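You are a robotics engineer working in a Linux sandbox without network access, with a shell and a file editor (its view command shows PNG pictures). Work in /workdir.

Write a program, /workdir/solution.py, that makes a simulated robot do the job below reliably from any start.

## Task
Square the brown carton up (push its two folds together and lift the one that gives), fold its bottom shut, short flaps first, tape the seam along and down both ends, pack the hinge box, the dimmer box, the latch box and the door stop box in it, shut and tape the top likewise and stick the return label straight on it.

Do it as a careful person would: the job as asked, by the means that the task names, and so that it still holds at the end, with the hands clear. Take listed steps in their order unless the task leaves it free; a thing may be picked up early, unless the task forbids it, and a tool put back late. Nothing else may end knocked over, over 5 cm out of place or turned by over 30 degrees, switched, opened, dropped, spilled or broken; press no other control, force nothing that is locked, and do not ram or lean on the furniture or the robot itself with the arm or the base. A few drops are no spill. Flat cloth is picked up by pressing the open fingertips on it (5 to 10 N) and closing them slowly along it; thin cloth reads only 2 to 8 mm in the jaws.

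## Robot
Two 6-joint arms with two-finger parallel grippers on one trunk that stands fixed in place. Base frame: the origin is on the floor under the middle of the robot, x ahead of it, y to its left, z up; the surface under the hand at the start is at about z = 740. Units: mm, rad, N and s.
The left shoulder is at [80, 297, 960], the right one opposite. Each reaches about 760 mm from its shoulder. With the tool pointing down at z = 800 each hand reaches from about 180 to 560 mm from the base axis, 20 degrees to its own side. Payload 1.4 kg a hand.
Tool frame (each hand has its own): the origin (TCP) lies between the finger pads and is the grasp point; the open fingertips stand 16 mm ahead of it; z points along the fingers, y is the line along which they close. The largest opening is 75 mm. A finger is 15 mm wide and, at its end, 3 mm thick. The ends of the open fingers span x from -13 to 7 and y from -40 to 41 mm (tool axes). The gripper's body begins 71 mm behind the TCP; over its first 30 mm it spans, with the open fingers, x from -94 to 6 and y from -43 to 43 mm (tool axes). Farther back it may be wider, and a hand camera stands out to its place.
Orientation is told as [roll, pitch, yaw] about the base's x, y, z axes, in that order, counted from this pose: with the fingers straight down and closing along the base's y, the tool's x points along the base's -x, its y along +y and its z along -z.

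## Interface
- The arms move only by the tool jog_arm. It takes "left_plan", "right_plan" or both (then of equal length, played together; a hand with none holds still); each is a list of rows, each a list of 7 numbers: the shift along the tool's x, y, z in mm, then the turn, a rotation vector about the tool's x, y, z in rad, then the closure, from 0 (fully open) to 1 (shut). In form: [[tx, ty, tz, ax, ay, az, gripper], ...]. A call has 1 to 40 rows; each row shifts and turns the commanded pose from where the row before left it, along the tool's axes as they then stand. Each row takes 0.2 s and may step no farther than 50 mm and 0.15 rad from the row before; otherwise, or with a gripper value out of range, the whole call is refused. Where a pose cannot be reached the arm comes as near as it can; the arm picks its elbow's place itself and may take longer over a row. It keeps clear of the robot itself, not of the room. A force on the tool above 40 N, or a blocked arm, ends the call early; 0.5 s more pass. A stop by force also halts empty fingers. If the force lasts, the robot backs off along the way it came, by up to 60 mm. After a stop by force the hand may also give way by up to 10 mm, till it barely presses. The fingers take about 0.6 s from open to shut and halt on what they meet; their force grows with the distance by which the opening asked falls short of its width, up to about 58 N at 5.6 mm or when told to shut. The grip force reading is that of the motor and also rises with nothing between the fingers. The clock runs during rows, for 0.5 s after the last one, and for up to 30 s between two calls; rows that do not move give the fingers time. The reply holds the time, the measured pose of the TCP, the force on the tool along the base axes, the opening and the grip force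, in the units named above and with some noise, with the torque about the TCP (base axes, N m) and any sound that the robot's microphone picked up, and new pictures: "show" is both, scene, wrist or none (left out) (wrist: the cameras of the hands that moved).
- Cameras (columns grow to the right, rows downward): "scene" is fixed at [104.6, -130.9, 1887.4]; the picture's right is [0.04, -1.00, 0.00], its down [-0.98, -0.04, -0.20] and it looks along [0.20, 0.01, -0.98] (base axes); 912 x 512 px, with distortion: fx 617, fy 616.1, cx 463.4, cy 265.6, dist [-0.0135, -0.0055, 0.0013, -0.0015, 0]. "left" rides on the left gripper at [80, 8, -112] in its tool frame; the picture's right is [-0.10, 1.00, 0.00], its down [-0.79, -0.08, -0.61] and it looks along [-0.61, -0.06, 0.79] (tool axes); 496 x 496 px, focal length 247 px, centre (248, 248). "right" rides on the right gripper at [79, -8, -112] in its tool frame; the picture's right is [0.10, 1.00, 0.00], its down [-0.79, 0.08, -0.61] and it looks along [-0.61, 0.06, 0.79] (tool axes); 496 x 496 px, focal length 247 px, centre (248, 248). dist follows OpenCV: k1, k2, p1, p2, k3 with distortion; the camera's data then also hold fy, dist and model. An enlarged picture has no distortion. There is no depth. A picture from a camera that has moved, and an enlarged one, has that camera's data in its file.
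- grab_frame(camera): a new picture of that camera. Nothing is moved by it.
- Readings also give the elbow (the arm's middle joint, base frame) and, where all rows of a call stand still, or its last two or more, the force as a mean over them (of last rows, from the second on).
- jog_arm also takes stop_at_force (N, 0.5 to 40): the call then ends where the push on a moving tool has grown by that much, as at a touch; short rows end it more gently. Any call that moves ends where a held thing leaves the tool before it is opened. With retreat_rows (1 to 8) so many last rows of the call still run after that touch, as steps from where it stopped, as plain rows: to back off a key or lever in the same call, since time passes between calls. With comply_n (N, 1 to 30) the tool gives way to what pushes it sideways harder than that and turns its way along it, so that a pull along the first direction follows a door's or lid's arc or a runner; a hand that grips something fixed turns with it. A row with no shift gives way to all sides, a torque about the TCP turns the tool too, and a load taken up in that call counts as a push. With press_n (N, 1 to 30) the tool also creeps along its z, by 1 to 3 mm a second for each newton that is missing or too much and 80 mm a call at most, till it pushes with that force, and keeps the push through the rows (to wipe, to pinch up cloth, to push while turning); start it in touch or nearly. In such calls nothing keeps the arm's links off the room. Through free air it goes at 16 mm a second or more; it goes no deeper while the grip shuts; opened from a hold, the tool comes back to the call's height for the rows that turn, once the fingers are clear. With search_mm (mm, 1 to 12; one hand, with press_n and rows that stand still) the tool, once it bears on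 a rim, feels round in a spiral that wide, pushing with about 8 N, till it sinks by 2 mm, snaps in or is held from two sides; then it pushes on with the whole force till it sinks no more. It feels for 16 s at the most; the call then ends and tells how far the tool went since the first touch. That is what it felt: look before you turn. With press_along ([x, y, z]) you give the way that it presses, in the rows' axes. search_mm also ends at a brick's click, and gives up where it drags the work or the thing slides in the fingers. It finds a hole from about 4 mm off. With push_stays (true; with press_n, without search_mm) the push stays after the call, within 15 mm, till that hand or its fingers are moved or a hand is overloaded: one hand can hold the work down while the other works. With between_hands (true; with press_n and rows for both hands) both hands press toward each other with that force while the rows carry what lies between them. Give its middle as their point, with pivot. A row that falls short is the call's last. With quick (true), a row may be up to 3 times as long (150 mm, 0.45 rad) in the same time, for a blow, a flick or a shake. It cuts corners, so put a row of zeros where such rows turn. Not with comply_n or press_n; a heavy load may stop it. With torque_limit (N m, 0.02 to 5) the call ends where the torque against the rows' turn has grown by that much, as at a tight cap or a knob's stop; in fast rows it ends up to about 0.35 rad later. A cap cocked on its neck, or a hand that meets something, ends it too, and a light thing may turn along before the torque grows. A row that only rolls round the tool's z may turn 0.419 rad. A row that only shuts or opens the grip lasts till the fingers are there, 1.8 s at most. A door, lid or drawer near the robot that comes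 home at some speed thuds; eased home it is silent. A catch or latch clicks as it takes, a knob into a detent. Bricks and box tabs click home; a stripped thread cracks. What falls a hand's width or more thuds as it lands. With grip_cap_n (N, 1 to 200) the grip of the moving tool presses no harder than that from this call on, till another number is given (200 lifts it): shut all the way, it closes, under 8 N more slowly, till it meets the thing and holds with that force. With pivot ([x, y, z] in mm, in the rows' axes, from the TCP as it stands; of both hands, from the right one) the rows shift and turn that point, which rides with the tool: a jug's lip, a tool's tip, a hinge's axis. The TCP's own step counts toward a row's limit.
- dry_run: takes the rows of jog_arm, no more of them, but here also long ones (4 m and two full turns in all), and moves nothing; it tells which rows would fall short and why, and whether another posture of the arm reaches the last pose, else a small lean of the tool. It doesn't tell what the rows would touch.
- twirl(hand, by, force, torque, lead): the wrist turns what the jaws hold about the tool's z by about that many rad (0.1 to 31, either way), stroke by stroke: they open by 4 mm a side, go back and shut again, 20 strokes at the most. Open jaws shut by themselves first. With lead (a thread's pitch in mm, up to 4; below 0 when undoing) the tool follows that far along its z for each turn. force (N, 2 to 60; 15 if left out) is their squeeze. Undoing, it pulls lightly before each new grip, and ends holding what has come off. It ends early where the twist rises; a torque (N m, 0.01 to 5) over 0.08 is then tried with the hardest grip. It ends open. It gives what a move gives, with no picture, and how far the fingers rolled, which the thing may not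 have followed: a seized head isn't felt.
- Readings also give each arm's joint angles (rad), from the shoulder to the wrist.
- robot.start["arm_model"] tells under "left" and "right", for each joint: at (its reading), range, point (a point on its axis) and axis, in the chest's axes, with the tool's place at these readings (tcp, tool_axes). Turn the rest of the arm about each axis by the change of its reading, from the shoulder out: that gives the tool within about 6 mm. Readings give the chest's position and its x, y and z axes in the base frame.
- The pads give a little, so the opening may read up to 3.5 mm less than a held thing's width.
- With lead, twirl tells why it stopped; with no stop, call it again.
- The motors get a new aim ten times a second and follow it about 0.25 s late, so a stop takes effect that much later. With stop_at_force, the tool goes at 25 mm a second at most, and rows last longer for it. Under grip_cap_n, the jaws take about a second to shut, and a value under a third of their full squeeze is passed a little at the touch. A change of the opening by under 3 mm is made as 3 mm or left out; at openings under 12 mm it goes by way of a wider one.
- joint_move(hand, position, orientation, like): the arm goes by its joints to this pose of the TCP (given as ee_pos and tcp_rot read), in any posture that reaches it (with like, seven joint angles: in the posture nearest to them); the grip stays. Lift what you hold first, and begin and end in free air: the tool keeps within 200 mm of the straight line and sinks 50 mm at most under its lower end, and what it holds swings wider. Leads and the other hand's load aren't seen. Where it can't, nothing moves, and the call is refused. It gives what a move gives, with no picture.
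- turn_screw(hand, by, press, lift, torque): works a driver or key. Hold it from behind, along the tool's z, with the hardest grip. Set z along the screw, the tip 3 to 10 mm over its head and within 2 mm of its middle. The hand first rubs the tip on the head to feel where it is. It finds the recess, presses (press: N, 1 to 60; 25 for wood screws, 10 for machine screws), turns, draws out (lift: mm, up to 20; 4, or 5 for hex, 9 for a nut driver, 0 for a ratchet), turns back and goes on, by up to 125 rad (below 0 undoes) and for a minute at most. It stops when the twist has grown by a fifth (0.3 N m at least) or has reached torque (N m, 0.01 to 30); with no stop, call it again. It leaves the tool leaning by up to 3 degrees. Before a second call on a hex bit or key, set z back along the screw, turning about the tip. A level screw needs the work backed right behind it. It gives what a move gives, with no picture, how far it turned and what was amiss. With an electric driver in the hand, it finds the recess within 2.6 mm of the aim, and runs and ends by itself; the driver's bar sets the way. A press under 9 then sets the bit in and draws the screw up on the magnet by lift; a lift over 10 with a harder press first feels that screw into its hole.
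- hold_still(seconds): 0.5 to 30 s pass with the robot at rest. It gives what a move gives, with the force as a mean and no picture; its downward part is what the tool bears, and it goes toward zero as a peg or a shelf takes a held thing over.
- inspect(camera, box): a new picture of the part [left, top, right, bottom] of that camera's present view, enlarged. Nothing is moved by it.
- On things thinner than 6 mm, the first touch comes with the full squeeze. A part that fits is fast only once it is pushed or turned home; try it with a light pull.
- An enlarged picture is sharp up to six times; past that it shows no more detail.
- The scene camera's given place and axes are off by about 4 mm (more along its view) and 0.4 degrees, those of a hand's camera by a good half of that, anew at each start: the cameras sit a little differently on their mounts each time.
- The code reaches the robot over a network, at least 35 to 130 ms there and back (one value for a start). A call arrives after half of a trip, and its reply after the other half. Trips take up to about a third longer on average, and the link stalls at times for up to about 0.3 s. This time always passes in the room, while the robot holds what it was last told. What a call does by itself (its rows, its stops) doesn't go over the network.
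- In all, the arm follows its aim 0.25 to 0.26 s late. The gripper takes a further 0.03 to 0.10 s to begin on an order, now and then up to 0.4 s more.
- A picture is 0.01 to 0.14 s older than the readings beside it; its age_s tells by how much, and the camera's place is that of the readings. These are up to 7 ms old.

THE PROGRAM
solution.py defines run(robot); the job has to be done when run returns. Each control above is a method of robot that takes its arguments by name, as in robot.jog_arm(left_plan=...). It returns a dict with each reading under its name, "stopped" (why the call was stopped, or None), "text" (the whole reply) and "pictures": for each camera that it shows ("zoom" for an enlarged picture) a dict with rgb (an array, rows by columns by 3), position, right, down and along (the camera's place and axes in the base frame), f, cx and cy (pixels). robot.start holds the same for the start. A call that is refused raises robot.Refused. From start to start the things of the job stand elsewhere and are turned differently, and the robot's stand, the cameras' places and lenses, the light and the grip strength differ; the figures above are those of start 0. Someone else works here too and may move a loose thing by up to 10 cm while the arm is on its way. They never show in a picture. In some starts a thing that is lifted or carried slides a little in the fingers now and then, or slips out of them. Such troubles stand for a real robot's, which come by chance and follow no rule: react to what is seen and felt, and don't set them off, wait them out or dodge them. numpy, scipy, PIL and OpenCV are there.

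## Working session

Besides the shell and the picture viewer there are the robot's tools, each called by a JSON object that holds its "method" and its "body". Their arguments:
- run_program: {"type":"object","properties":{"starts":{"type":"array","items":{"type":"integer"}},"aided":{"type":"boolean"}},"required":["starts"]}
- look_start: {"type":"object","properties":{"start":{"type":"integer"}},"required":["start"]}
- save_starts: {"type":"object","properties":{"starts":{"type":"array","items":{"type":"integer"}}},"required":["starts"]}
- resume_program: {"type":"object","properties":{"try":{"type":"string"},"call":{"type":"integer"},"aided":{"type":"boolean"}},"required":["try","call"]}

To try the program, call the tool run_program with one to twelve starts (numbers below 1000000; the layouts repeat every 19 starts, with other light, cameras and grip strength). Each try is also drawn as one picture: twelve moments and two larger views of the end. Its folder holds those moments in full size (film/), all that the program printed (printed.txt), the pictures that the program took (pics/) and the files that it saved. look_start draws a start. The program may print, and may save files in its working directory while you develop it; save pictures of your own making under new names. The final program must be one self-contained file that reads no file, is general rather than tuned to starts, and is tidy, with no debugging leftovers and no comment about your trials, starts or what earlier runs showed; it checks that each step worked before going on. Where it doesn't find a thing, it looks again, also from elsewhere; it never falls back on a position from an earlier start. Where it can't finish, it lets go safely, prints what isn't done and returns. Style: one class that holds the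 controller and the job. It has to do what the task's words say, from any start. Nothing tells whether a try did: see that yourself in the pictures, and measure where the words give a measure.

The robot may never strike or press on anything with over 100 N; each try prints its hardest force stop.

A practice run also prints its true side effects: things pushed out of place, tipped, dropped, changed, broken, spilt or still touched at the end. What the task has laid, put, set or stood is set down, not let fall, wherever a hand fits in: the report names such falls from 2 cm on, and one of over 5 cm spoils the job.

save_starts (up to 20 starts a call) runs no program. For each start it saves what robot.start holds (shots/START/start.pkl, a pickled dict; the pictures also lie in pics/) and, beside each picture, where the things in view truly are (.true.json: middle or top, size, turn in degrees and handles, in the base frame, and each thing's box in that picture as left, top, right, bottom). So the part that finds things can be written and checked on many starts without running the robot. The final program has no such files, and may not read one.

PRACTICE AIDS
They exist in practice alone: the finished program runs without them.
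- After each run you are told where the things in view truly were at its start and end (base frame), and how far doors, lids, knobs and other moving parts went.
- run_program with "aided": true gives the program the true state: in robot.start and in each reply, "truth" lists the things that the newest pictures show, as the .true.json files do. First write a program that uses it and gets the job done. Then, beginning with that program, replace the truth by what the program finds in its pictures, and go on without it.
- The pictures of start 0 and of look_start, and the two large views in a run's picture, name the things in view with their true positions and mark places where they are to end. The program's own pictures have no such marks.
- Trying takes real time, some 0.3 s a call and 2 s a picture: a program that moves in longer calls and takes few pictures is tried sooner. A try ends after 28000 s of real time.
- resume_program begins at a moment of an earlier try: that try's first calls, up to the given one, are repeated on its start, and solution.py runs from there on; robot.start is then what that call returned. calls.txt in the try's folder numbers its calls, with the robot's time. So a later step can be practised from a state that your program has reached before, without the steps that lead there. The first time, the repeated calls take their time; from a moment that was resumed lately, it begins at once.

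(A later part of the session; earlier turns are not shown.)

```bash
cd /workdir && cat src/07_vision.py src/10_motion.py
```

```text
COLOURS = {"card": (30, 20, 0.21), "tape": (31, 12, 0.55), "red": (0, 16, 0.3), "yellow": (48, 12.5, 0.52), "green": (130, 45, 0.16),
           "blue": (220, 30, 0.25)}  # hue, its spread and least saturation, with the table's grey for white


def cast(origin, rays, blocks):
    """How far each ray runs to each block (9999 where it misses)."""
    R, half = vec([b.pose.R for b in blocks]), vec([b.size for b in blocks])[:, None] / 2
    start, pace = (origin - vec([b.pose.p for b in blocks]))[:, None] @ R, 1 / (rays @ R + 1e-12)
    enter, leave = (-start * pace - half * abs(pace)).max(2), (-start * pace + half * abs(pace)).min(2)
    return np.where((enter < leave) & (enter > 0), enter, 9999)


def edge_points(parts):
    """Points along the edges of blocks: each one's block, its place in the block's axes and the edge's axis."""
    step = max(b.size.max() for b in parts) / 14
    found = []
    for n, axis in product(range(len(parts)), range(3)):
        count = round(parts[n].size[axis] / step)
        found += [np.r_[n, np.roll(((i + 0.5) / count - 0.5, a, b), axis) * parts[n].size, np.eye(3)[axis]]
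                  for i, a, b in product(range(count), (-0.5, 0.5), (-0.5, 0.5))]
    found = vec(found)
    return found[:, 0].astype(int), found[:, 1:4], found[:, 4:]


class View:
    """A picture with the place and lens of its camera."""

    def __init__(self, name, picture):
        self.name, self.rgb = name, picture["rgb"]
        R = np.column_stack([picture[k] for k in ("right", "down", "along")])
        self.told = self.pose = Pose(picture["position"], Rotation.from_matrix(R).as_matrix())
        self.f = vec(picture["f"], picture.get("fy") or picture["f"])
        self.c = vec(picture["cx"], picture["cy"])
        self.dist = None if picture.get("dist") is None else vec(picture["dist"])
        self.size = vec(self.rgb.shape[1], self.rgb.shape[0])
        self.hands = self.balls = self.grey = self.grid = self.arm_depth = self.depth = None
        self.maps, self.strain = {}, 0.5

    def project(self, points):
        """Pixels (from the picture's corner) of points; those behind the camera land far outside."""
        d = (np.asarray(points, float) - self.pose.p) @ self.pose.R
        depth = np.maximum(d[..., 2], 1e-3)
        x, y = np.clip(d[..., 0] / depth, -50, 50), np.clip(d[..., 1] / depth, -50, 50)
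        if self.dist is not None:
            k1, k2, p1, p2, k3 = self.dist
            r2 = np.minimum(x * x + y * y, 2.0)
            k = 1 + r2 * (k1 + r2 * (k2 + r2 * k3))
            x, y = x * k + 2 * p1 * x * y + p2 * (r2 + 2 * x * x), y * k + p1 * (r2 + 2 * y * y) + 2 * p2 * x * y
        return np.stack([x, y], -1) * self.f + self.c

    def rays(self, pixels):
        """Unit rays through pixels, in the camera's axes."""
        xy = (np.atleast_2d(pixels) - self.c) / self.f
        if self.dist is not None:
            xy = cv2.undistortPoints(xy[:, None], np.eye(3), self.dist)[:, 0]
        return unit(np.c_[xy, np.ones(len(xy))])

    def inside(self, pixels, border=2):
        return ((pixels > border) & (pixels < self.size - border)).all(-1)

    def sample(self, pixels, image):
        uv = (pixels * image.shape[1] / self.size[0] - 0.5).astype(np.float32)
        return cv2.remap(image, uv[..., 0], uv[..., 1], cv2.INTER_LINEAR, borderMode=cv2.BORDER_REPLICATE)

    def screen(self, blocks):
        """Note how far the camera sees in each direction before the arms or these blocks are in the way."""
        if self.arm_depth is None:
            columns, rows = np.int32(self.size * 112 / self.size[1])
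            self.grid = self.rays((np.mgrid[:rows, :columns][::-1].reshape(2, -1).T + 0.5) * self.size / (columns, rows)) @ self.pose.R.T
            balls = self.balls - np.r_[self.pose.p, -2]
            balls = balls[norm(balls[:, :3]) > balls[:, 3] + 25]
            ahead = self.grid @ balls[:, :3].T
            hit = ahead > np.sqrt(norm(balls[:, :3]) ** 2 - balls[:, 3] ** 2)
            self.arm_depth = np.where(hit, ahead - balls[:, 3], 9999).min(1).reshape(rows, columns)
        depth = np.minimum(self.arm_depth, cast(self.pose.p, self.grid, blocks).min(0).reshape(self.arm_depth.shape))
        self.depth = cv2.erode(np.float32(depth), np.ones((3, 3)))
        return self

    def sees(self, points):
        """The pixels of points (rows by columns of them), and which of them are in sight."""
        pixels = self.project(points)
        return pixels, self.inside(pixels) & (self.sample(pixels, self.depth) > norm(points - self.pose.p) - 8)

    def likeness(self, colour):
        """How much each pixel is of a colour, from 0 to 1. Print in it, and a box's white panels, count with it."""
        if colour not in self.maps:
            hue, depth, light = cv2.split(cv2.cvtColor(np.float32(cv2.GaussianBlur(self.rgb, (0, 0), 0.7) / self.grey), cv2.COLOR_RGB2HSV))
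            if colour == "white":
                like = ramp(light, 1.2, 1.6) * ramp(depth, 0.28, 0.14)
            else:
                middle, spread, least = COLOURS[colour]
                like = ramp(depth, least - 0.08, least + 0.08) * ramp(abs(wrap(hue - middle)), 1.2 * spread, 0.8 * spread) * ramp(light, 0.1, 0.22)
            like = np.float32(like)
            if colour not in ("card", "tape"):
                patches = cv2.findContours(np.uint8(like > 0.5), cv2.RETR_EXTERNAL, cv2.CHAIN_APPROX_SIMPLE)[0]
                filled = np.zeros_like(like)
                for patch in patches:
                    cv2.fillPoly(filled, [patch if colour == "white" else cv2.convexHull(patch)], 1)
                like = np.maximum(like, cv2.erode(filled, np.ones((3, 3))))
            if colour not in ("card", "tape", "white"):
                white = self.likeness("white") * cv2.resize(np.float32(self.arm_depth > 9000), like.shape[::-1])
                both = cv2.morphologyEx(np.maximum(like, white), cv2.MORPH_CLOSE, np.ones((5, 5)))
                patch = cv2.connectedComponents(np.uint8(both > 0.5))[1]
                share = np.bincount(patch.ravel(), like.ravel()) / (np.bincount(patch.ravel()) + 1)
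                like = np.maximum(like, 0.8 * both * (share[patch] > 0.3))
            self.maps[colour] = like
        return self.maps[colour]

    def outline(self, parts, edges, reach):
        """Hold the outline of coloured blocks against the picture. For each edge point on it: the point's number, the way
        outward, how far that way the colour ends (mm), how clearly it does, and how much colour lies within the point."""
        owner, local, along = edges
        R, middle = vec([b.pose.R for b in parts])[owner], vec([b.pose.p for b in parts])[owner]
        points = np.einsum("nij,nj->ni", R, local) + middle
        facing = (np.einsum("nji,nj->ni", R, self.pose.p - points) * local > 0) & (along == 0)
        k = np.flatnonzero((facing.sum(1) == 1) & self.sees(points[None])[1][0])
        out = unit(np.cross(np.einsum("nij,nj->ni", R[k], along[k]), points[k] - self.pose.p))
        out *= np.sign(np.sum(out * (points[k] - middle[k]), 1))[:, None]
        colours = np.array([b.colour for b in parts] + [""])
        first = [np.vstack([cast(self.pose.p, unit(points[k] + mm * out - self.pose.p), parts), np.full(len(k), 9000)]).argmin(0) for mm in (-0.3, 3, 11)]
        own = colours[owner[k]]
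        keep = (own != "") & (colours[first[0]] == own) & (colours[first[1]] != own) & (colours[first[2]] != own)
        k, out, own = k[keep], out[keep], own[keep]
        if not len(k):
            return k, out, *np.zeros((3, 0))
        steps = np.linspace(-1, 1, 20) * (reach + 2 * norm(points[k] - self.pose.p) / self.f[0])[:, None]
        pixels, seen = self.sees(points[k, None] + steps[..., None] * out[:, None])
        like = sum((own == colour)[:, None] * self.sample(pixels, self.likeness(colour)) for colour in set(own))
        gain = np.cumsum(seen * (like - 0.5), 1)
        top = gain[:, :-1].max(1)
        belief = np.exp(3 * (gain[:, :-1] - top[:, None]))
        clear, filled = ramp(np.minimum(top, top - gain[:, -1]), 0.2, 1.5), like[:, :5].mean(1)
        if reach < 10:  # where card meets its like, a step in shade tells the edge
            shade = np.pad(np.log(self.sample(pixels, self.rgb) + 12.0), ((0, 0), (3, 3), (0, 0)), "edge")
            step = norm(sum(shade[:, 4 + i:23 + i] - shade[:, 3 - i:22 - i] for i in range(4))) / 4
            alike = (own == "card") & (clear < 0.5) & (filled > 0.5) & seen.all(1)
            belief[alike] = (step ** 6 + 1e-12)[alike]
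            clear[alike] = np.maximum(clear, ramp(step.max(1), 0.12, 0.35))[alike]
        return k, out, np.sum(belief * (steps[:, 1:] + steps[:, :-1]), 1) / belief.sum(1) / 2, clear, filled


def fit(views, model, seeds, spread, reach=30):
    """Fit a model (numbers to coloured blocks) to pictures, each of which may be a little off. Gives the numbers that fit
    best, from the best of the seeds, and the share of the model's outline that the pictures bear out."""
    edges, count = edge_points(model(vec(seeds[0]))), len(spread)
    excuse = 0.7 * any(part.colour in ("card", "tape", "white") for part in model(vec(seeds[0])))  # these often meet their like

    def places(x):
        parts = model(x)
        return np.einsum("nij,nj->ni", vec([b.pose.R for b in parts])[edges[0]], edges[1]) + vec([b.pose.p for b in parts])[edges[0]]

    def improve(x, seed, reach):
        parts, points = model(x[:count]), places(x[:count])
        slopes = np.stack([places(x[:count] + step) - points for step in np.eye(count) * 0.1], -1) * 10
        A, b, borne, total = np.diag(spread ** -2), (seed - x) / spread ** 2, 0.0, 0.1
        for n, view in enumerate(views):
            own = np.r_[:count, count + 3 * n + np.arange(3)]
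            k, out, end, clear, filled = view.outline([Block(p.pose + x[own[-3:]], p.size, p.colour) for p in parts], edges, reach)
            far = norm(points[k] - view.pose.p)
            doubt = 0.8 + far * (0.5 / view.f[0] + (0.0012 if view.name == "scene" else 0.002))
            trust = clear / (1 + end ** 2 / (doubt ** 2 + reach ** 2 / 3))
            J, weight = np.c_[np.einsum("ni,nij->nj", out, slopes[k]), out], trust / doubt ** 2 / 4
            A[np.ix_(own, own)] += J.T * weight @ J
            b[own] += J.T @ (weight * end)
            borne += np.sum((trust + filled / 2 - 0.5) / doubt)
            total += np.sum((1 - excuse * filled * (1 - clear)) / doubt)
        return x + np.linalg.solve(A, b), seed, borne / (total + 2)

    spread = np.r_[spread, np.repeat([view.strain + norm(view.pose.p - places(vec(seeds[0])).mean(0)) / 280 for view in views], 3)]
    tries = [(np.r_[seed, np.zeros(3 * len(views))],) * 3 for seed in seeds]
    for n, reach in enumerate([reach, *np.geomspace(reach, 3, 7)]):
        tries = sorted((improve(x, seed, reach) for x, seed, _ in tries), key=lambda t: -t[2])[:max(2, 96 >> n)]
    return tries[0][0][:count], tries[0][2]


class Job:
    """The controller of the two arms and the packing job."""

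    def __init__(self, robot):
        self.robot = robot
        self.last = robot.start
        self.offset = {h: np.zeros(6) for h in HANDS}
        self.base, self.trunk = {h: Pose() for h in HANDS}, Pose()
        self.lens_error = {c: Pose() for c in HANDS + ("scene",)}
        self.scene = View("scene", robot.start["pictures"]["scene"])
        self.lens = {h: View(h, robot.start["pictures"][h]) for h in HANDS}
        self.mount = {h: self.read(h).inv() @ self.lens[h].told for h in HANDS}
        self.sent = {h: self.read(h) for h in HANDS}
        self.goal = dict(self.sent)
        self.load = {h: None for h in HANDS}
        self.grip = {h: 0.0 for h in HANDS}
        self.held = {h: None for h in HANDS}
        self.carried = {h: None for h in HANDS}
        self.hold, self.adrift = {}, set()
        self.extra = {h: np.zeros(3) for h in HANDS}
        self.point = {h: vec(0, 0, 16) for h in HANDS}
        self.things, self.spots, self.shape, self.grey = {}, {}, {}, {}
        self.carton, self.guesses, self.seen_at = None, [], None
        self.home = self.rest = None

    def call(self, control, **arguments):
        try:
            return getattr(self.robot, control)(**arguments)
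        except self.robot.Refused as refusal:
            raise Failed("the robot refused a call (%s)" % refusal)

    # ---- poses: "read" is what the motors tell, all others are corrected by the calibration

    def read(self, hand):
        return Pose(self.last[hand + "_ee_pos"], Rotation.from_euler("xyz", self.last[hand + "_tcp_rot"]).as_matrix() @ DOWN)

    def angles(self, hand, pose):
        return inverse(hand, self.base[hand].inv() @ pose)[0]

    def tool_at(self, hand, q):
        return self.base[hand] @ forward(hand, q)

    def corrected(self, hand, pose):
        return self.tool_at(hand, inverse(hand, pose)[0] + self.offset[hand])

    def at(self, hand):
        return self.corrected(hand, self.read(hand))

    def aim(self, hand):
        return self.goal[hand]

    def give(self, hand, pose):
        """How far the soft joints yield to the pose's push and to the weight in the hand."""
        push = pose.push
        if self.load[hand] is not None:
            weight, middle = self.load[hand]
            push = pose.pushing((0, 0, weight), pose(middle)).push
        return jacobian(hand, inverse(hand, pose)[0]).T @ push / STIFFNESS if push.any() else np.zeros(6)

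    def spring(self, hand, point):
        """The arm's stiffness (N/mm, a matrix) at a point that rides with the tool."""
        pose = self.aim(hand).ahead(0)
        J = vec([pose.pushing(f, point).push for f in np.eye(3)]) @ jacobian(hand, inverse(hand, pose)[0])
        return np.linalg.inv(1000 * (J / STIFFNESS) @ J.T + 0.3 * np.eye(3))

    def room(self, hand, pose):
        """Least distance to a joint limit (degrees) or to the end of the reach (mm)."""
        q, room = inverse(hand, self.base[hand].inv() @ pose)
        q = q - self.offset[hand]
        return min(room + 3 * (room > 3), np.degrees(np.minimum(q - LIMITS[:, 0], LIMITS[:, 1] - q)).min())

    def force(self, hand):
        return vec(self.last[hand + "_force"])

    def width(self, hand):
        return float(self.last[hand + "_grip_width"])

    # ---- motion

    def command(self, hand, pose):
        """What the motors must be told for the hand to come to a pose."""
        q = self.angles(hand, pose) - self.offset[hand] + self.give(hand, pose)
        return forward(hand, np.clip(q, LIMITS[:, 0] + 0.005, LIMITS[:, 1] - 0.005))

    def regain(self, hand):
        """After a stop, the pose that the rows count from is only roughly known. A move by the joints sets it anew."""
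        goal = self.at(hand)
        pose = self.command(hand, goal)
        with suppress(Failed):
            self.last = self.call("joint_move", hand=hand, position=pose.p.tolist(), like=list(self.last[hand + "_joint angles"]),
                                  orientation=Rotation.from_matrix(pose.R @ DOWN).as_euler("xyz").tolist())
            self.sent[hand], self.goal[hand] = pose, goal
            self.adrift.discard(hand)

    def row(self, hand, pose, closure):
        """The row that leads from the pose last sent to this one."""
        self.goal[hand], self.grip[hand] = pose, closure
        step = self.sent[hand].inv() @ self.command(hand, pose)
        shift, turn = step.p, log(step.R)
        scale = 1 / max(1.0, norm(shift) / 49.5, norm(turn) / 0.149)
        self.sent[hand] = self.sent[hand] @ Pose(shift * scale, rot(turn * scale))
        return [round(float(v), 6) for v in np.r_[shift * scale, turn * scale, closure]]

    def play(self, plans, **options):
        """Play lists of (pose, closure), one a row. Returns False if the motion was stopped or fell short."""
        count, first = max(len(plan) for plan in plans.values()), 0
        while first < count:
            rows, passed = {hand: [] for hand in plans}, {hand: [] for hand in plans}
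            for (hand, plan), i in product(plans.items(), range(first, min(count, first + 40))):
                rows[hand].append(self.row(hand, *plan[min(i, len(plan) - 1)]))
                passed[hand].append((self.sent[hand], self.goal[hand]))
            before = {hand: self.read(hand) for hand in HANDS}
            self.last = self.call("jog_arm", **{hand + "_plan": rows[hand] for hand in plans}, **options)
            short = dict(re.findall(r"(left|right) hand out of reach[^:]*: row (\d+)", self.last["text"]))
            if not self.last["stopped"] and not short:
                first += 40
                continue
            stopped, self.adrift = self.last["stopped"] or "", set(HANDS)
            pressing = {h: self.goal[h] for h in HANDS if h not in plans and self.goal[h].push.any()}
            for hand in HANDS:
                if stopped or hand in short:
                    self.sent[hand], self.goal[hand] = self.read(hand) if hand in plans else before[hand], self.at(hand)
                elif hand in plans:
                    self.sent[hand], self.goal[hand] = passed[hand][int(short[OTHER[hand]]) - 1]
            self.need(not stopped or "held thing left" in stopped, "a hand met too much resistance")
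            if stopped and pressing:
                self.move(**pressing)
            slip = re.search(r"row (\d+).*held thing left", stopped)
            if not slip or any(self.held[hand] is not None for hand in plans):
                return False
            first += max(1, int(slip[1]))  # card that yields between the fingers is no lost load
        return True

    def move(self, left=None, right=None, speed=150.0, spin=35.0, grip=None, rest=0, joints=False, **options):
        """Move through poses on straight lines (or by the joints), at mm/s and degrees/s."""
        ways = {h: w if isinstance(w, list) else [w] for h, w in (("left", left), ("right", right)) if w is not None}
        now = {h: self.aim(h) for h in ways}
        closure = {h: self.grip[h] if grip is None else grip.get(h, self.grip[h]) if isinstance(grip, dict) else grip for h in ways}
        plans = {h: [] for h in ways}
        for i in range(max(len(w) for w in ways.values())):
            goal = {h: w[min(i, len(w) - 1)] for h, w in ways.items()}
            seconds = 0.0
            for h in ways:
                probe = [self.between(h, now[h], goal[h], t, joints) for t in np.linspace(0, 1, 7 if joints else 2)]
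                seconds = max(seconds, norm(goal[h].push[:3] - now[h].push[:3]) / 10)
                for a, b in zip(probe, probe[1:]):
                    part = max(norm(b.p - a.p) / speed, np.degrees(norm(log(a.R.T @ b.R))) / spin)
                    seconds = max(seconds, part * (len(probe) - 1))
            count = max(1, int(np.ceil(seconds / 0.2 - 0.05)))
            for h in ways:
                plans[h] += [(self.between(h, now[h], goal[h], k / count, joints), closure[h]) for k in range(1, count + 1)]
            now = goal
        return self.play({h: plan + plan[-1:] * rest for h, plan in plans.items()}, **options)

    def between(self, hand, a, b, t, joints):
        if not joints:
            return a.toward(b, t)
        pose = self.tool_at(hand, (1 - t) * self.angles(hand, a) + t * self.angles(hand, b))
        return Pose(pose.p, pose.R, a.push + t * (b.push - a.push))

    def go(self, hand, way, **options):
        return self.move(**{hand: way}, **options)

    def jaws(self, hand, opening, rest=3, **options):
        """Set the opening in mm."""
        return self.go(hand, self.aim(hand), grip=float(np.clip(1 - opening / 75, 0, 1)), rest=rest, **options)

    def settle(self, within=0.8, tries=3, **goals):
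        """Move to poses in free air, and take out what the joints' friction leaves over."""
        sent = dict(goals)
        self.move(**sent, speed=60, rest=1)
        for _ in range(tries):
            misses = {h: goals[h].p - self.at(h).p for h in goals}
            if max(norm(m) for m in misses.values()) < within:
                break
            sent = {h: sent[h] + 0.8 * np.clip(misses[h], -8, 8) for h in goals}
            self.move(**sent, speed=60, rest=1)
        return {h: sent[h].p - goals[h].p for h in goals}

    def firm(self, cap=7.0, free=None, **options):
        """One short move in contact. What it falls short by adds to the push of the next, which makes the arms stiff.
        Along a hand's free direction the push stays as given."""
        goals = {h: options.pop(h) for h in HANDS if h in options}
        pushed = {h: g.pushing(self.extra[h], g(self.point[h])) for h, g in goals.items()}
        done = self.move(**pushed, **{"speed": 60, **options})
        for hand, goal in goals.items():
            point = goal(self.point[hand])
            keep = np.eye(3) - (np.outer(free[hand], free[hand]) if free and hand in free else 0)
            more = keep @ self.spring(hand, point) @ keep @ (point - self.at(hand)(self.point[hand]))
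            extra = self.extra[hand] + 0.6 * more
            self.extra[hand] = extra * min(1.0, cap / (norm(extra) + 1e-6))
        return done

    def resting(self, hand):
        """The hand's goal, shifted sideways to where its fingertips have come to rest."""
        aim = self.aim(hand).ahead(0)
        return aim + (self.at(hand)(0, 0, 16) - aim(0, 0, 16)) * (1, 1, 0)

    def ease(self, *hands):
        for hand in hands or HANDS:
            self.extra[hand] = np.zeros(3)

    @staticmethod
    def need(condition, trouble):
        if not condition:
            raise Failed(trouble)

    def miss(self, hand):
        """From where the hand's working point should be to where it is."""
        return self.at(hand)(self.point[hand]) - self.aim(hand)(self.point[hand])

    def on_track(self, *hands, within=18.0):
        for hand in hands:
            self.need(norm(self.miss(hand)) < within, "the %s hand was held back" % hand)
```

```bash
cd /workdir && cat src/12_planning.py src/22_seeing.py
```

```text
    # ---- keeping clear of things

    def blocks(self, *without):
        found = {"table": [Block(Pose((0, 0, TABLE - 50)), (4000, 4000, 100))],
                 "trunk": [Block(self.trunk @ Pose(middle), size) for middle, size in TRUNK],
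                 "carton": self.carton.blocks() if self.carton else [], **self.things}
        return [block for name, blocks in found.items() if name not in without for block in blocks]

    def balls(self, hand, pose=None, opening=None):
        q = pose if isinstance(pose, np.ndarray) else self.angles(hand, pose or self.aim(hand))
        if opening is None:
            opening = max(self.width(hand), 75 * (1 - self.grip[hand]))
        return placed(self.base[hand], arm_balls(hand, q, opening, self.held[hand]))

    def rate(self, hand, way, blocks, opening=None, other=None, touching=0, enough=15.0, beat=-999.0):
        """The least of joint room (degrees) and clearance (mm) along a way. Blocks may be given pose by pose."""
        worst = enough
        for pose in way:
            worst = min(worst, self.room(hand, pose))
            if worst <= beat:
                return worst
        for i, pose in enumerate(way):
            balls = self.balls(hand, pose, opening)
            if touching:
                balls = balls[norm(balls[:, :3] - pose(0, 0, 16)) > touching]
            worst = min(worst, distance(balls, blocks[i] if isinstance(blocks[0], list) else blocks),
                        999 if other is None else ball_distance(balls, other) - 18)
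            if worst <= beat:
                break
        return worst

    def choose(self, hand, make, options, blocks, opening=None, other=None, touching=0, enough=15.0, least=0.0, what="the work"):
        """The first of the options whose way is rated high enough, or else the best."""
        option, rating = self.best(options, lambda o, beat: self.rate(hand, make(*o), blocks, opening, other, touching, enough, beat), enough)
        self.need(rating >= least, "the %s hand has no room for %s" % (hand, what))
        return option

    def raised(self, hand, up, pose=None):
        """The hand's pose with the fingertips higher up, pitched outward as far as the reach asks."""
        pose = pose or self.aim(hand)
        across = unit(np.cross(pose.p - BASE[hand], UP))
        poses = (tip_at(pose(0, 0, 16) + up * UP, rot(across * np.radians(pitch)) @ pose.R) for pitch in range(0, 46, 3))
        return self.best(poses, lambda p, _: self.room(hand, p), 5)[0]

    def way_up(self, hand, grasp, opening, blocks, beat=-999.0):
        """The shift that takes a hand up from a grasp, straight if there is room for that, and its rating."""
        shifts = [rz(bearing) @ vec(out, 0, up) for out, up in ((0, 65), (25, 60), (45, 48), (55, 32), (65, 12)) for bearing in range(0, 360, 20 if out else 360)]
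        other = self.balls(OTHER[hand])
        there = self.rate(hand, [grasp], blocks, opening, other)
        if there <= beat:
            return shifts[0], there
        return self.best(shifts, lambda shift, top: self.rate(hand, [grasp + t * shift for t in (1, 0.6, 0.3)], blocks, opening, other, 0, there, top),
                         min(0, there - 3))

    def route(self, hand, goal, blocks, opening=None):
        """Joint angles to pass through on a free way to the goal (two random trees, then short cuts)."""
        other = self.balls(OTHER[hand])
        ends = [self.angles(hand, pose) for pose in (self.aim(hand), goal)]
        low, high = LIMITS[:, 0] + self.offset[hand] + 0.04, LIMITS[:, 1] + self.offset[hand] - 0.04

        def gap(balls):
            return min(distance(balls, blocks), ball_distance(balls, other) - 18)

        end_balls = [self.balls(hand, q, opening) for q in ends]
        end_gaps = [gap(balls) - 2 for balls in end_balls]

        def free(a, b):
            t = 0.0
            while t < 1:
                balls = self.balls(hand, a + t * (b - a), opening)
                needed = min([20.0] + [g + 0.1 * norm(balls - e).max() for g, e in zip(end_gaps, end_balls)])
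                spare = gap(balls) - needed
                if spare < 0:
                    return False
                t += (0.8 * spare + 6) / (100 * norm(self.balls(hand, a + (t + 0.01) * (b - a), opening) - balls).max() + 1e-6)
            return True

        if free(*ends):
            return ends[1:]
        random = np.random.default_rng(0)
        trees = [[[q]] for q in ends]
        for attempt in range(1500):
            own, far = trees[attempt % 2], trees[1 - attempt % 2]
            wish = ends[0] + random.uniform(0, 1, 6) * (ends[1] - ends[0]) + random.normal(0, 0.3 + attempt / 2000, 6)
            branch = min(own, key=lambda b: norm(b[-1] - wish))
            step = np.clip(wish, low, high) - branch[-1]
            q = branch[-1] + step * min(1.0, random.uniform(0.1, 0.9) / norm(step))
            if not free(q, branch[-1]):
                continue
            own.append(branch + [q])
            meeting = min(far, key=lambda b: norm(b[-1] - q))
            if free(q, meeting[-1]):
                path = (own[-1] + meeting[::-1])[::1 - 2 * (attempt % 2)]
                for _ in range(40):
                    i, j = sorted(random.choice(len(path) - 1, 2, replace=False))
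                    a, b = [path[k] + random.uniform() * (path[k + 1] - path[k]) for k in (i, j)]
                    if free(a, b):
                        path = path[:i + 1] + [a, b] + path[j + 1:]
                corners = [0]
                while corners[-1] < len(path) - 1:
                    i = corners[-1]
                    corners.append(next(j for j in range(len(path) - 1, i, -1) if j == i + 1 or free(path[i], path[j])))
                return [path[i] for i in corners[1:]]
        raise Failed("no free way for the %s arm" % hand)

    def travel(self, hand, goal, opening=None, blocks=None, speed=220.0):
        """Bring a hand to a pose through free air, around what stands in the way."""
        if goal.off(self.aim(hand), 100) < 0.5 and (opening is None or abs(1 - opening / 75 - self.grip[hand]) < 0.01):
            return
        if hand in self.adrift:
            self.regain(hand)
        widest = None if opening is None else max(opening, self.width(hand))
        way = [self.tool_at(hand, q) for q in self.route(hand, goal, self.blocks() if blocks is None else blocks, widest)]
        if not self.go(hand, [pose for pose in way for _ in range(2)], joints=True, speed=speed, spin=40,
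                       grip=None if opening is None else 1 - opening / 75):
            raise Failed("the %s arm was stopped on its way" % hand)

    def travel_both(self, **goals):
        """Bring hands to their (pose, opening), in an order in which neither is in the other's way."""
        gaps = {h: ball_distance(self.balls(h, *goals[h]), self.balls(OTHER[h])) for h in goals}
        first = max(goals, key=gaps.get)
        if gaps[first] < 35:
            self.watch(OTHER[first], self.carton.pose.p)
        for hand in sorted(goals, key=gaps.get, reverse=True):
            self.travel(hand, *goals[hand])

    def approach_carton(self, **goals):
        """Bring hands to their (pose, opening) at the carton, and see that it is still where it was. Gives it as seen from there."""
        self.travel_both(**goals)
        was = self.carton
        self.need(self.find_carton() < 14, "the carton was moved")
        seen = self.carton
        self.put_carton(was)
        self.travel_both(**goals)
        return seen

    def watch(self, hand, point, turn=0, facing=None):
        """Take a hand out of the way, with its camera turned to a point: from the side that a wall is facing, or else so
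        that the scene camera sees the point too."""
        side, eye = SIDE[hand], self.scene.pose.p
        sight = [Block(Pose(point + t * (eye - point), axes(eye - point, x=(1, 0, 0))), (330 * (1 - t), 330 * (1 - t), 150)) for t in (0.1, 0.25, 0.4, 0.55)]
        blocks, other = self.blocks(), self.balls(OTHER[hand])

        def pose(height, azimuth, radius, roll):
            wrist = vec(60, 300 * side, height) + rz(side * (azimuth + turn)) @ vec(radius, 0, 0)
            aim = unit(point - wrist)
            return Pose(wrist, pointing(heading(aim), -np.degrees(np.arcsin(aim[2])), side * roll)) @ Pose((44, 0, 166))

        def rating(goal, beat):
            if self.rate(hand, [goal], blocks, 75, other, enough=40, beat=5) <= 5 or distance(self.balls(hand, goal, 75), blocks) < 30:
                return -900.0
            return distance(self.balls(hand, goal, 75), sight) if facing is None else unit((goal @ self.mount[hand]).p - point) @ facing - 0.45

        places = ((1170, 1110), (5, 25, -15, 50), (250, 320, 200)) if facing is None else ((1100, 1030), (0, 12), (300, 450, 520, 550))
        goal, found = self.best((pose(*o) for o in product(*places, (0, 45, -45))), rating, 0)
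        if found > -900 and norm(goal.p - self.aim(hand).p) > 25:
            self.travel(hand, goal, 75)


    # ---- seeing

    def views_of(self, point, radius, cameras=("scene", "left", "right")):
        """Enlarged pictures round a point, from those cameras that have it in view."""
        views = []
        for camera in cameras:
            whole = self.scene if camera == "scene" else self.lens[camera]
            if camera != "scene":
                whole.pose = self.at(camera) @ self.mount[camera]
            middle = whole.project(point)
            if whole.inside(middle, -40):
                half = radius * whole.f[0] / max(radius, (point - whole.pose.p) @ whole.pose.R[:, 2])
                box = np.r_[np.maximum(middle - half, 0), np.minimum(middle + half, whole.size)]
                views.append(self.look(camera, box if (box[2:] - box[:2]).max() < 0.85 * whole.size[0] else None))
        return views

    def screened(self, views, *without):
        """The views, knowing what the arms and the known things hide in them."""
        for view in views:
            if view.balls is None:
                arms = {h: placed(self.base[h], arm_balls(h, inverse(h, read)[0] + self.offset[h], width))
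                        for h, (read, width) in view.hands.items()}
                view.balls = np.vstack([*arms.values(), *[chain(arms[h][-1], (70, 300 * SIDE[h], 940, 55), 4) for h in HANDS]])
            view.grey = self.grey.get(view.name)
        return [view.screen(self.blocks("table", *without)) for view in views]

    def learn_grey(self, views):
        """The colour of the table in each camera."""
        table = table_grid(np.arange(260, 620, 12), np.arange(-460, 500, 12))
        for name in ("scene",) + HANDS:
            found = np.vstack([v.sample(v.sees(table)[0], v.rgb)[v.sees(table)[1]] for v in self.screened(views) if v.name == name])
            self.grey[name] = np.median(found[np.ptp(found, axis=1) < 0.3 * found.max(1)], 0)

    @staticmethod
    def hints(views, colour, height, across, near, within):
        """Places where the cameras agree on a patch of a colour, at some height and of some size."""
        steps = np.arange(-within, within + 1, 8)
        grid = table_grid(near[0] + steps[abs(steps) < 560], near[1] + steps) + height * UP
        like, count = 0.0, 0.7
        for view in views:
            pixels, seen = view.sees(grid)
            like, count = like + seen * view.sample(pixels, view.likeness(colour)), count + seen
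        heat = cv2.GaussianBlur(like / count, (0, 0), across / 28) - 0.7 * cv2.GaussianBlur(like / count, (0, 0), across / 10)
        peaks = heat == cv2.dilate(heat, np.ones((across // 8 | 1,) * 2))
        return grid[peaks][np.argsort(-heat[peaks])[:4], :2]

    def search(self, name, views, near=(400, 0), within=760, enough=0.28, slack=0.01):
        """Fit a thing to the views, where it was (within 0) or farther round, with some slack in height.
        It is noted if they bear out enough of it."""
        views, found = self.screened(views, name), []

        def spot(x):
            return spot_at(*x[:3]) + (2 * Carton.BOARD * self.in_carton(x[:3]) + x[3]) * UP

        for shape in SHAPES[name] if within else [self.shape[name]]:
            if within:
                seeds = [(*place, yaw, 0) for place in self.hints(views, *shape.patch, near, within) for yaw in shape.yaws]
            else:
                seeds = [(*near[:2], self.spots[name].yaw(), 0)]
            found.append((*fit(views, lambda x: shape.parts(spot(x)), seeds, (40, 40, 30, slack), max(30, shape.patch[2] / 3)), shape))
            if found[-1][1] > 0.5:
                break
        x, score, shape = max(found, key=lambda f: f[1])
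        self.note("search", name, within, x, score * 100)
        if name in BOXES and name in self.spots:
            x[2] = self.spots[name].yaw() + wrap(x[2] - self.spots[name].yaw(), 180)
        if score > (0.55 if name in self.spots and self.in_carton(self.spots[name].p) and not self.in_carton(x[:3]) else enough):
            self.put(name, spot(x), shape)
            return True
        return False

    def put(self, name, spot, shape=None):
        self.spots[name], self.shape[name] = spot, shape or self.shape[name]
        if name == "carton":
            self.carton = Carton(spot, None, 2)
        else:
            self.things[name] = self.shape[name].blocks(spot)

    def look_round(self, point, radius):
        """Pictures of a place from several sides, taken with the hands that are free."""
        views, free = [], [h for h in HANDS if self.held[h] is None and not self.aim(h).push.any()]
        for turn in (25, 0):
            for hand in free:
                self.watch(hand, point, turn)
            views += self.views_of(point, radius)
        return views

    def find(self, name):
        """Look for a thing where it was last seen, then round about, then from elsewhere. Tells how far it has moved."""
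        was, radius = self.spots[name], 80 + self.shape[name].patch[2]
        farthest, views = (was.p, 160) if name == "label" else (), self.views_of(was.p, radius)
        self.need(self.search(name, views, was.p, 0, 0.36) or name == "gun" and self.search(name, views, was.p, 0, 0.3, 8)
                  or self.search(name, self.views_of(was.p, radius + 120), was.p, 160)
                  or self.search(name, self.look_round(was.p, 600), *farthest), "the %s is not to be seen" % name)
        return self.spots[name].off(was, radius / 3)

    def find_all(self, views):
        def look_again(name, place):
            views.extend(self.look_round(place, 600))
            return self.search(name, views, place, 340) or self.search(name, views)

        self.learn_grey(views)
        if self.search("leaflet", views) and abs(self.spots["leaflet"].yaw()) > 22:
            self.survey_aside(views, self.spots["leaflet"].yaw())
        for name in SHAPES:
            places = [self.spots.get("leaflet", spot_at(720, 0, 0))(-270, y, 0) for y in (-330, 330, 0)]
            self.need(self.search(name, views) or any(look_again(name, place) for place in places), "the %s is not to be seen" % name)
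        self.find_table(views)

    def bare(self, views, grid):
        """The views' votes on whether the table lies bare at the points of a grid."""
        votes = np.zeros(grid.shape[:2])
        for view in self.screened(views):
            pixels, seen = view.sees(grid)
            shade = np.log((view.sample(pixels, cv2.blur(view.rgb, (3, 3))) + 1.0) / view.grey)
            votes += seen * np.where((np.ptp(shade, axis=2) < 0.15) & (abs(shade.mean(2)) < 0.5), 1, -1.5)
        return votes

    def find_table(self, views):
        """The table's outline, as far as things stand on it or it is seen bare close beside them. The leaflet tells how
        it is turned. An end of the table that lies ahead of the robot is taken to have a wall behind it."""
        frame = self.spots["leaflet"]
        corners = frame.inv()(np.vstack([b.corners() for b in self.blocks("table", "trunk")]))
        low, high = corners.min(0), corners.max(0)
        grid = table_grid(np.arange(low[0] + 40, high[0], 10), np.arange(low[1] - 300, high[1] + 300, 10)) - TABLE * UP
        known = np.vstack([corners, grid[cv2.erode(self.bare(views, frame(grid)), np.ones((5, 5))) > 0]])
        self.table = cv2.convexHull(np.float32(frame(known[(known[:, 1] > low[1] - 95) & (known[:, 1] < high[1] + 95)])[:, :2]))
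        if abs(frame.yaw()) > 22:
            ahead = -np.sign(frame.yaw())
            self.things["wall"] = [Block(frame @ Pose((0, ahead * (max(ahead * known[:, 1]) + 85), 400)), (1400, 100, 800))]

    def find_carton(self, views=None):
        """Measure where the carton is, how square, and which of the guesses holds. Tells how far it has moved."""
        def measure(guess, ring):
            here = vec(*guess.spot.p[:2], guess.spot.yaw(), guess.square)
            loose = 15 if guess.square > 10 and max(*guess.upper, *guess.lower) < 70 else 0.2
            shifts = 60 * np.arange(-ring, ring + 1)
            seeds = [here + change for change in product(shifts, shifts, (0, -30, 30) if ring == 2 else (0,), (0,))]
            x, score = fit(views, lambda x: guess.moved(spot_at(*x[:3]), x[3]).blocks(), seeds, (40, 40, 20, loose))
            self.note("carton", ring, x, score * 100)
            return guess.moved(spot_at(*x[:3]), max(x[3], 2)), score - 0.04 * (guess is not was) - 0.08 * (ring == 1)

        was, found = self.carton, []
        for ring, enough in enumerate((0.6, 0.42, 0.4)):
            views = self.screened(self.look_round(was.pose.p, 380) if ring == 2 else views or self.views_of(was.pose.p, 260), "carton")
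            found += [measure(guess, ring) for guess in [was] + self.guesses]
            carton, score = max(found, key=lambda f: f[1])
            if score > enough:
                self.put_carton(carton)
                self.guesses = []
                return carton.spot.off(was.spot, 100)
        raise Failed("the carton is not to be seen")

    def see_carton(self):
        """The carton as it is seen with both hands out of the way."""
        if self.seen_at != self.last["time"]:
            for hand in HANDS:
                self.watch(hand, self.carton.pose.p)
            self.find_carton()
            self.seen_at = self.last["time"]
        return self.carton

    def find_held(self, hand):
        """Measure how a thing sits in the hand."""
        name, tool, hold = self.carried[hand], self.at(hand), self.hold[hand]
        views = self.screened(self.views_of((tool @ hold.inv())(0, 0, 25), 50 + self.shape[name].patch[2]))

        def held(x):
            return hold @ Pose(x[:3], rot(np.radians(x[3:])))

        x, score = fit(views, lambda x: self.shape[name].parts(tool @ held(x).inv()), [(0, 0, 0, 0, pitch, 0) for pitch in (0, -8, 8)],
                       (8, 1.5, 6, 1.5, 8, 1.5), 16)
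        self.note("held", x, score * 100)
        self.need(score > 0.25 and self.still_holds(hand), "the %s is not seen in the hand" % name)
        self.carry(hand, name, held(x))
```

```bash
cd /workdir && cat src/25_handling.py src/28_layout.py src/80_job.py
```

```text
    # ---- taking things and setting them down

    def carry(self, hand, name, hold):
        """Note what the hand holds, and its pose from the thing's spot."""
        shape = self.shape[name]
        self.hold[hand], self.carried[hand], self.things[name] = hold, name, []
        self.load[hand], self.held[hand] = (shape.weight, hold.inv()(shape.middle)), placed(hold.inv(), shape.balls)

    def unload(self, hand, spot=None):
        name = self.carried[hand]
        self.put(name, spot or self.spots[name])
        self.carried[hand] = self.load[hand] = self.held[hand] = None

    def gripping(self, hand):
        return self.width(hand) > 6 and self.last[hand + "_grasp_force"] > 4

    def still_holds(self, hand):
        size = self.shape[self.carried[hand]].looks[0].size
        return self.gripping(hand) and size[1] - 6.5 < self.width(hand) < abs(self.hold[hand].R[1:, 1]) @ size[1:] + 6.5

    def take(self, hand, name, grasp):
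        """Grip a thing and lift it. Returns False if it no longer lies where it was seen."""
        shape = self.shape[name]
        goal, opening = self.spots[name] @ grasp, max(55, shape.width + 16)
        up = self.way_up(hand, goal, opening, self.blocks())[0]
        self.travel(hand, goal + up, opening)
        if self.find(name) > 12:
            return False
        self.travel(hand, goal + up, opening)
        goal = self.spots[name] @ grasp
        goal += self.settle(within=1.5, **{hand: goal + 0.55 * up})[hand]
        self.go(hand, goal, speed=50, rest=1)
        self.jaws(hand, 0, rest=6, grip_cap_n=shape.squeeze)
        hold = self.spots[name].inv() @ self.at(hand)
        self.carry(hand, name, hold + grasp.R[:, 1] * ((grasp.p - hold.p) @ grasp.R[:, 1]))
        self.note("gripped", name)
        self.need(self.still_holds(hand), "the %s was missed" % name)
        up = self.way_up(hand, self.spots[name] @ self.hold[hand], None, self.blocks("table"))[0]
        self.need(self.go(hand, goal + up, speed=60, rest=2) and self.still_holds(hand), "the %s slipped out" % name)
        return True

    def set_down(self, hand, spot=None):
        """Set the held thing down on a spot or else in the carton, and go back up."""
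        def plan():
            if not spot:
                return self.way_in()
            up = self.way_up(hand, spot @ self.hold[hand], None, self.blocks("table"))[0]
            return [spot + up + 5 * UP, spot + up * 12 / up[2], spot]

        name = self.carried[hand]
        self.travel(hand, plan()[0] @ self.hold[hand], speed=170)
        self.find_held(hand)
        places = plan()
        poses = [place @ self.hold[hand] for place in places]
        trim = self.settle(within=2, **{hand: poses[0]})[hand]
        for pose in poses[1:-1]:
            self.need(self.go(hand, pose + trim, speed=80, rest=1), "the %s slipped out" % name)
            self.note("down", self.at(hand).p - pose.p)
            self.on_track(hand, within=16)
            trim += np.clip(0.7 * (pose.p - self.at(hand).p), -4, 4)
        self.go(hand, poses[-1] + trim, speed=40)
        self.load[hand] = None
        self.go(hand, poses[-1] + trim * (1, 1, 0) - 3 * UP, rest=2)
        self.note("put", self.at(hand).p - poses[-1].p)
        self.need(spot or self.at(hand).p[2] < poses[-1].p[2] + 10, "the %s landed on something" % name)
        self.release(hand, places[-1])
        self.go(hand, poses[-1] + self.way_up(hand, poses[-1], None, self.blocks("table"))[0] if spot else poses[-2::-1], speed=90)

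    def release(self, hand, spot=None):
        opening = max(45, self.shape[self.carried[hand]].width + 7)
        self.unload(hand, spot)
        self.jaws(hand, opening, grip_cap_n=200)

    def put_back(self, hand):
        """Lower the held thing onto the spot that it came from. It may hang askew, so the hand feels when it bears."""
        pose = self.spots[self.carried[hand]] @ self.hold[hand]
        self.travel(hand, self.raised(hand, 104, pose), speed=170)
        for up in range(92, -5, -12):
            if not self.go(hand, pose + up * UP, speed=60) or self.miss(hand)[2] > 12:
                break
        self.release(hand)
        self.go(hand, self.raised(hand, 70), speed=90)

    def slide(self, name, start, end, force, opening=0, **points):
        """Slide a flat thing along the table under fingertips that press on it, each on one of some points of its top.
        Open fingers also turn it."""
        ways = {}
        for hand in points:
            def way(point, dip, roll):
                spots = [start + 30 * UP] + [start.toward(end, t) for t in np.linspace(0, 1, 13)]
                poses = [tip_at(spot(point), pointing(heading(spot(point) - BASE[hand]), dip, roll)) for spot in spots]
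                return [spot @ start.inv() @ poses[1] for spot in spots] if opening else poses

            options = product(points[hand], (65, 52, 78, 42, 33, 25, 92, 108), (0,) if opening else (0, 45, -45, 90, -90))
            ways[hand] = way(*self.choose(hand, way, options, self.blocks(name), opening, touching=30, enough=14, what="the " + name))
        self.travel_both(**{h: (way[0], opening) for h, way in ways.items()})
        self.need((self.find_carton() if name == "carton" else self.find(name)) < 14, "the %s was moved" % name)
        self.travel_both(**{h: (way[0], opening) for h, way in ways.items()})
        self.move(**{h: way[1] for h, way in ways.items()}, speed=50)
        for k in (1, *range(1, 14), 13):
            poses = {h: way[k] + np.clip(self.at(h)(0, 0, 16) - way[k](0, 0, 16), -12, 6) * UP for h, way in ways.items()}
            self.firm(**{h: pose.pushing(-force * UP, pose(0, 0, 16)) for h, pose in poses.items()}, cap=0.75 * force, free=dict.fromkeys(ways, UP))
            self.note("slide", k)
        self.ease()
        self.move(**{h: [way[-1], self.raised(h, 45, way[-1])] for h, way in ways.items()}, speed=60)
        self.put(name, end)

    def back_off(self, *hands):
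        """Stop pushing and draw the hands up. What they still carry is put back, and what they have lost is looked for."""
        names = [self.carried[h] for h in hands if self.carried[h]]
        for hand in hands:
            if self.carried[hand] and not self.gripping(hand):
                self.unload(hand)
        self.ease(*hands)
        self.point.update({h: vec(0, 0, 16) for h in hands})
        self.move(**{h: self.at(h) for h in hands}, rest=3,
                  grip={h: min(self.grip[h], 0.6) for h in hands if not self.carried[h] and self.width(h) > 1})
        for hand in hands:
            tip = self.aim(hand)(0, 0, 16)
            rise = max(60, TABLE + 225 - tip[2]) if self.in_carton(tip) else 60
            self.go(hand, [self.raised(hand, rise * t) for t in (1 / 3, 2 / 3, 1)], speed=80)
        for hand in hands:
            if self.carried[hand]:
                self.put_back(hand)
        for name in names:
            self.find(name)

    def repeat(self, step, done, what, hands=HANDS, tries=5):
        """Take a step till its result is there. After a mishap the hands back off first."""
        mishap = False
        for attempt in range(tries + 1):
            try:
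                if mishap:
                    self.back_off(*hands)
                mishap = False
                if done():
                    return
                if attempt < tries:
                    step()
            except Failed as trouble:
                print("While %s, %s." % (what, trouble))
                mishap = True
        raise Failed("%s did not succeed" % what)

    # ---- where the work is done

    def on_table(self, point):
        return cv2.pointPolygonTest(self.table, (float(point[0]), float(point[1])), True)

    @staticmethod
    def best(options, rating, enough):
        """The first option that is rated high enough, or else the best, with its rating."""
        found, top = None, -999.0
        for option in options:
            this = rating(option, top)
            if this > top:
                found, top = option, this
            if top >= enough:
                break
        return found, top

    @staticmethod
    def spots_round(x, y, yaw, xs, ys, yaws=(0,)):
        return [spot_at(x + dx, y + dy, yaw + turn) for dx, dy, turn in sorted(product(xs, ys, yaws), key=lambda d: norm(vec(d) * (1, 1, 3)))]

    def standing_room(self, spot, blocks):
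        """How well the standing carton keeps clear of blocks, and stays on the table."""
        foot = Block(spot + 20 * UP, np.r_[2 * Carton.HALF[:2], 16])
        return min(distance(foot.balls(), blocks), 45 + min(self.on_table(corner) for corner in foot.corners()))

    def plan_spots(self):
        """Spots for folding the flaps, taping, turning over and packing, as the arms need them and the room allows; the hand
        that packs; the lane of the standing carton, and the whole zone that has to be free of boxes."""
        fixed = self.blocks("table", "trunk", "carton", "gun", *BOXES)

        def standing(spot, _=None):
            return self.standing_room(spot, fixed)

        def folding(spot, _):
            return min(standing(spot), distance(vec([(*spot(130, 230, 330), 60)]), fixed))  # the left wrist at the far flap

        def taping(spot, beat):
            rating = self.standing_room(spot, fixed + self.things["gun"])
            for height in (Carton.ON_FLAPS, Carton.ON_BOTTOM):
                if rating > beat:
                    rating = min(rating, self.plan_stroke(spot + height * UP, Gun.BACKHAND, self.blocks("table", "carton", "gun", *BOXES))[-1])
            return rating

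        def lying(spot):
            return Block(spot @ Pose((77, 0, 20)), (188, 247, 40))

        def turning(spot, _):
            return min(standing(spot), distance(vec([(*spot(0, 0, 20), 150)]), fixed), distance(lying(spot).balls(), fixed) + 15)

        self.tape_spot = self.best(self.spots_round(455, -20, 57, range(-45, 61, 15), range(-40, 121, 20), (-6, 0, 6, 12)), taping, 14)[0]
        self.fold_spot = self.best(self.spots_round(425, 5, 22, range(-40, 81, 10), (0, 15, -25, -50)), folding, 22)[0]
        self.turn_spot = self.best(self.spots_round(405, 85, 18, range(-40, 81, 10), (0, 15, -60)), turning, 22)[0]
        self.packer = min(HANDS, key=lambda hand: max(norm(self.spots[name].p - BASE[hand]) for name in BOXES))
        pack = self.turn_spot if self.packer == "left" else self.best(self.spots_round(405, -85, -18, range(-40, 81, 10), (0, -15)), standing, 22)[0]
        self.pack_spots = pack, pack @ Pose(R=rz(-98 * SIDE[self.packer]))
        self.lane = [Block(spot + 95 * UP, np.r_[2 * Carton.HALF[:2], 190]) for t in np.linspace(0, 1, 5)
                     for spot in (self.tape_spot.toward(self.fold_spot, t), pack.toward(self.pack_spots[1], t))]
        begin, end = self.opening_spots()
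        self.zone = self.lane + [lying(self.turn_spot), Block(end + 20 * UP, (250, 230, 40)), Block(spot_at(330, -330, 0) + 20 * UP, (330, 300, 40))] + [
            Carton.flat(self.carton.spot.toward(begin, t)) for t in np.linspace(0, 1, 4)]
    # ---- the job

    def get_ready(self):
        self.find_all(self.survey())
        self.plan_spots()
        self.make_room()

    def make_room(self):
        """Move boxes out of the carton's way."""
        def in_the_way():
            return [name for name in self.loose() if distance(self.things[name][0].balls(), self.zone) < 12]

        self.repeat(lambda: self.shift_box(in_the_way()[0]), lambda: not in_the_way(), "making room", [self.packer], 10)

    def open_carton(self):
        self.repeat(self.slide_carton, lambda: self.see_carton().spot is self.flat_spot(), "sliding the carton round")
        self.repeat(lambda: self.break_open() if self.carton.square < 12 else self.bend_over(), lambda: self.see_carton().square > 68,
                    "squaring the carton up", tries=6)

    def set_upright(self, spot, height):
        self.repeat(lambda: self.stand_up(spot, height), lambda: self.see_carton().height, "standing the carton up")

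    def bottom_up(self):
        self.home, self.rest = self.spots["gun"], self.gun_rest()
        self.move_gun(self.rest)
        self.set_upright(Pose(self.fold_spot.p, self.carton.spot.R), Carton.ON_FLAPS)

    def close(self):
        self.repeat(self.seal, self.taped, "shutting and taping", tries=4)

    def turn_over(self):
        """Lay the carton over and stand it up again, far enough in for its swinging foot to come down on the table."""
        spot = self.turn_spot
        inward = np.clip(75 - self.on_table(spot(-Carton.HALF[0], 0, 0)), 10, min(60, 495 - spot.p[0]))
        self.repeat(lambda: self.topple(spot @ Pose((35, 0, 0))), lambda: not self.see_carton().height, "laying the carton over")
        self.set_upright(spot @ Pose((inward, 0, 0)), Carton.ON_BOTTOM)

    def centre_carton(self):
        spot = self.pack_spots[0]
        self.repeat(lambda: self.turn_carton(spot), lambda: self.carton.spot.off(spot, 100) < 42, "shifting the carton", [self.packer])

    def pack(self):
        self.centre_carton()
        self.repeat(self.pack_next, lambda: not self.loose(), "packing", [self.packer], 20)
        self.centre_carton()

    def label(self):
        """Turn the carton so that the right hand can lay the label along the seam, and stick it on."""
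        here, around = self.carton.spot, self.blocks("table", "trunk", "carton", *BOXES)
        spot, _ = self.best(self.spots_round(450, -25, 100, range(-45, 61, 15), range(-20, 81, 20)),
                            lambda spot, _: min(self.standing_room(here.toward(spot, t), around) for t in (0.3, 0.6, 1)), 16)
        self.repeat(lambda: self.swivel(spot), lambda: self.see_carton().spot.yaw() > 90, "turning the carton")
        self.repeat(self.stick_label, self.labelled, "sticking the label on", tries=3)

    def put_gun_back(self):
        self.move_gun(self.handy_spot(self.home))
        self.watch("right", self.carton.pose.p)

    def stages(self):
        return [("finding the things", self.get_ready), ("squaring the carton up", self.open_carton), ("standing it bottom up", self.bottom_up),
                ("shutting and taping the bottom", self.close), ("turning it over", self.turn_over), ("packing the boxes", self.pack),
                ("shutting and taping the top", self.close), ("putting the tape gun back", self.put_gun_back),
                ("sticking the label on", self.label)]

    def run(self):
        """Do the job. If a stage can't be done, let go, put the gun back and tell what is left."""
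        stages = self.stages()
        for n, (_, stage) in enumerate(stages):
            try:
                stage()
            except Failed as trouble:
                print("Stopped: %s. Not done: %s." % (trouble, "; ".join(what for what, _ in stages[n:])))
                return self.leave_off()
        print("The carton is packed, taped and labelled.")

    def leave_off(self):
        try:
            self.back_off(*HANDS)
            if self.rest:
                self.put_gun_back()
        except Failed as trouble:
            print("While clearing up, %s." % trouble)
```

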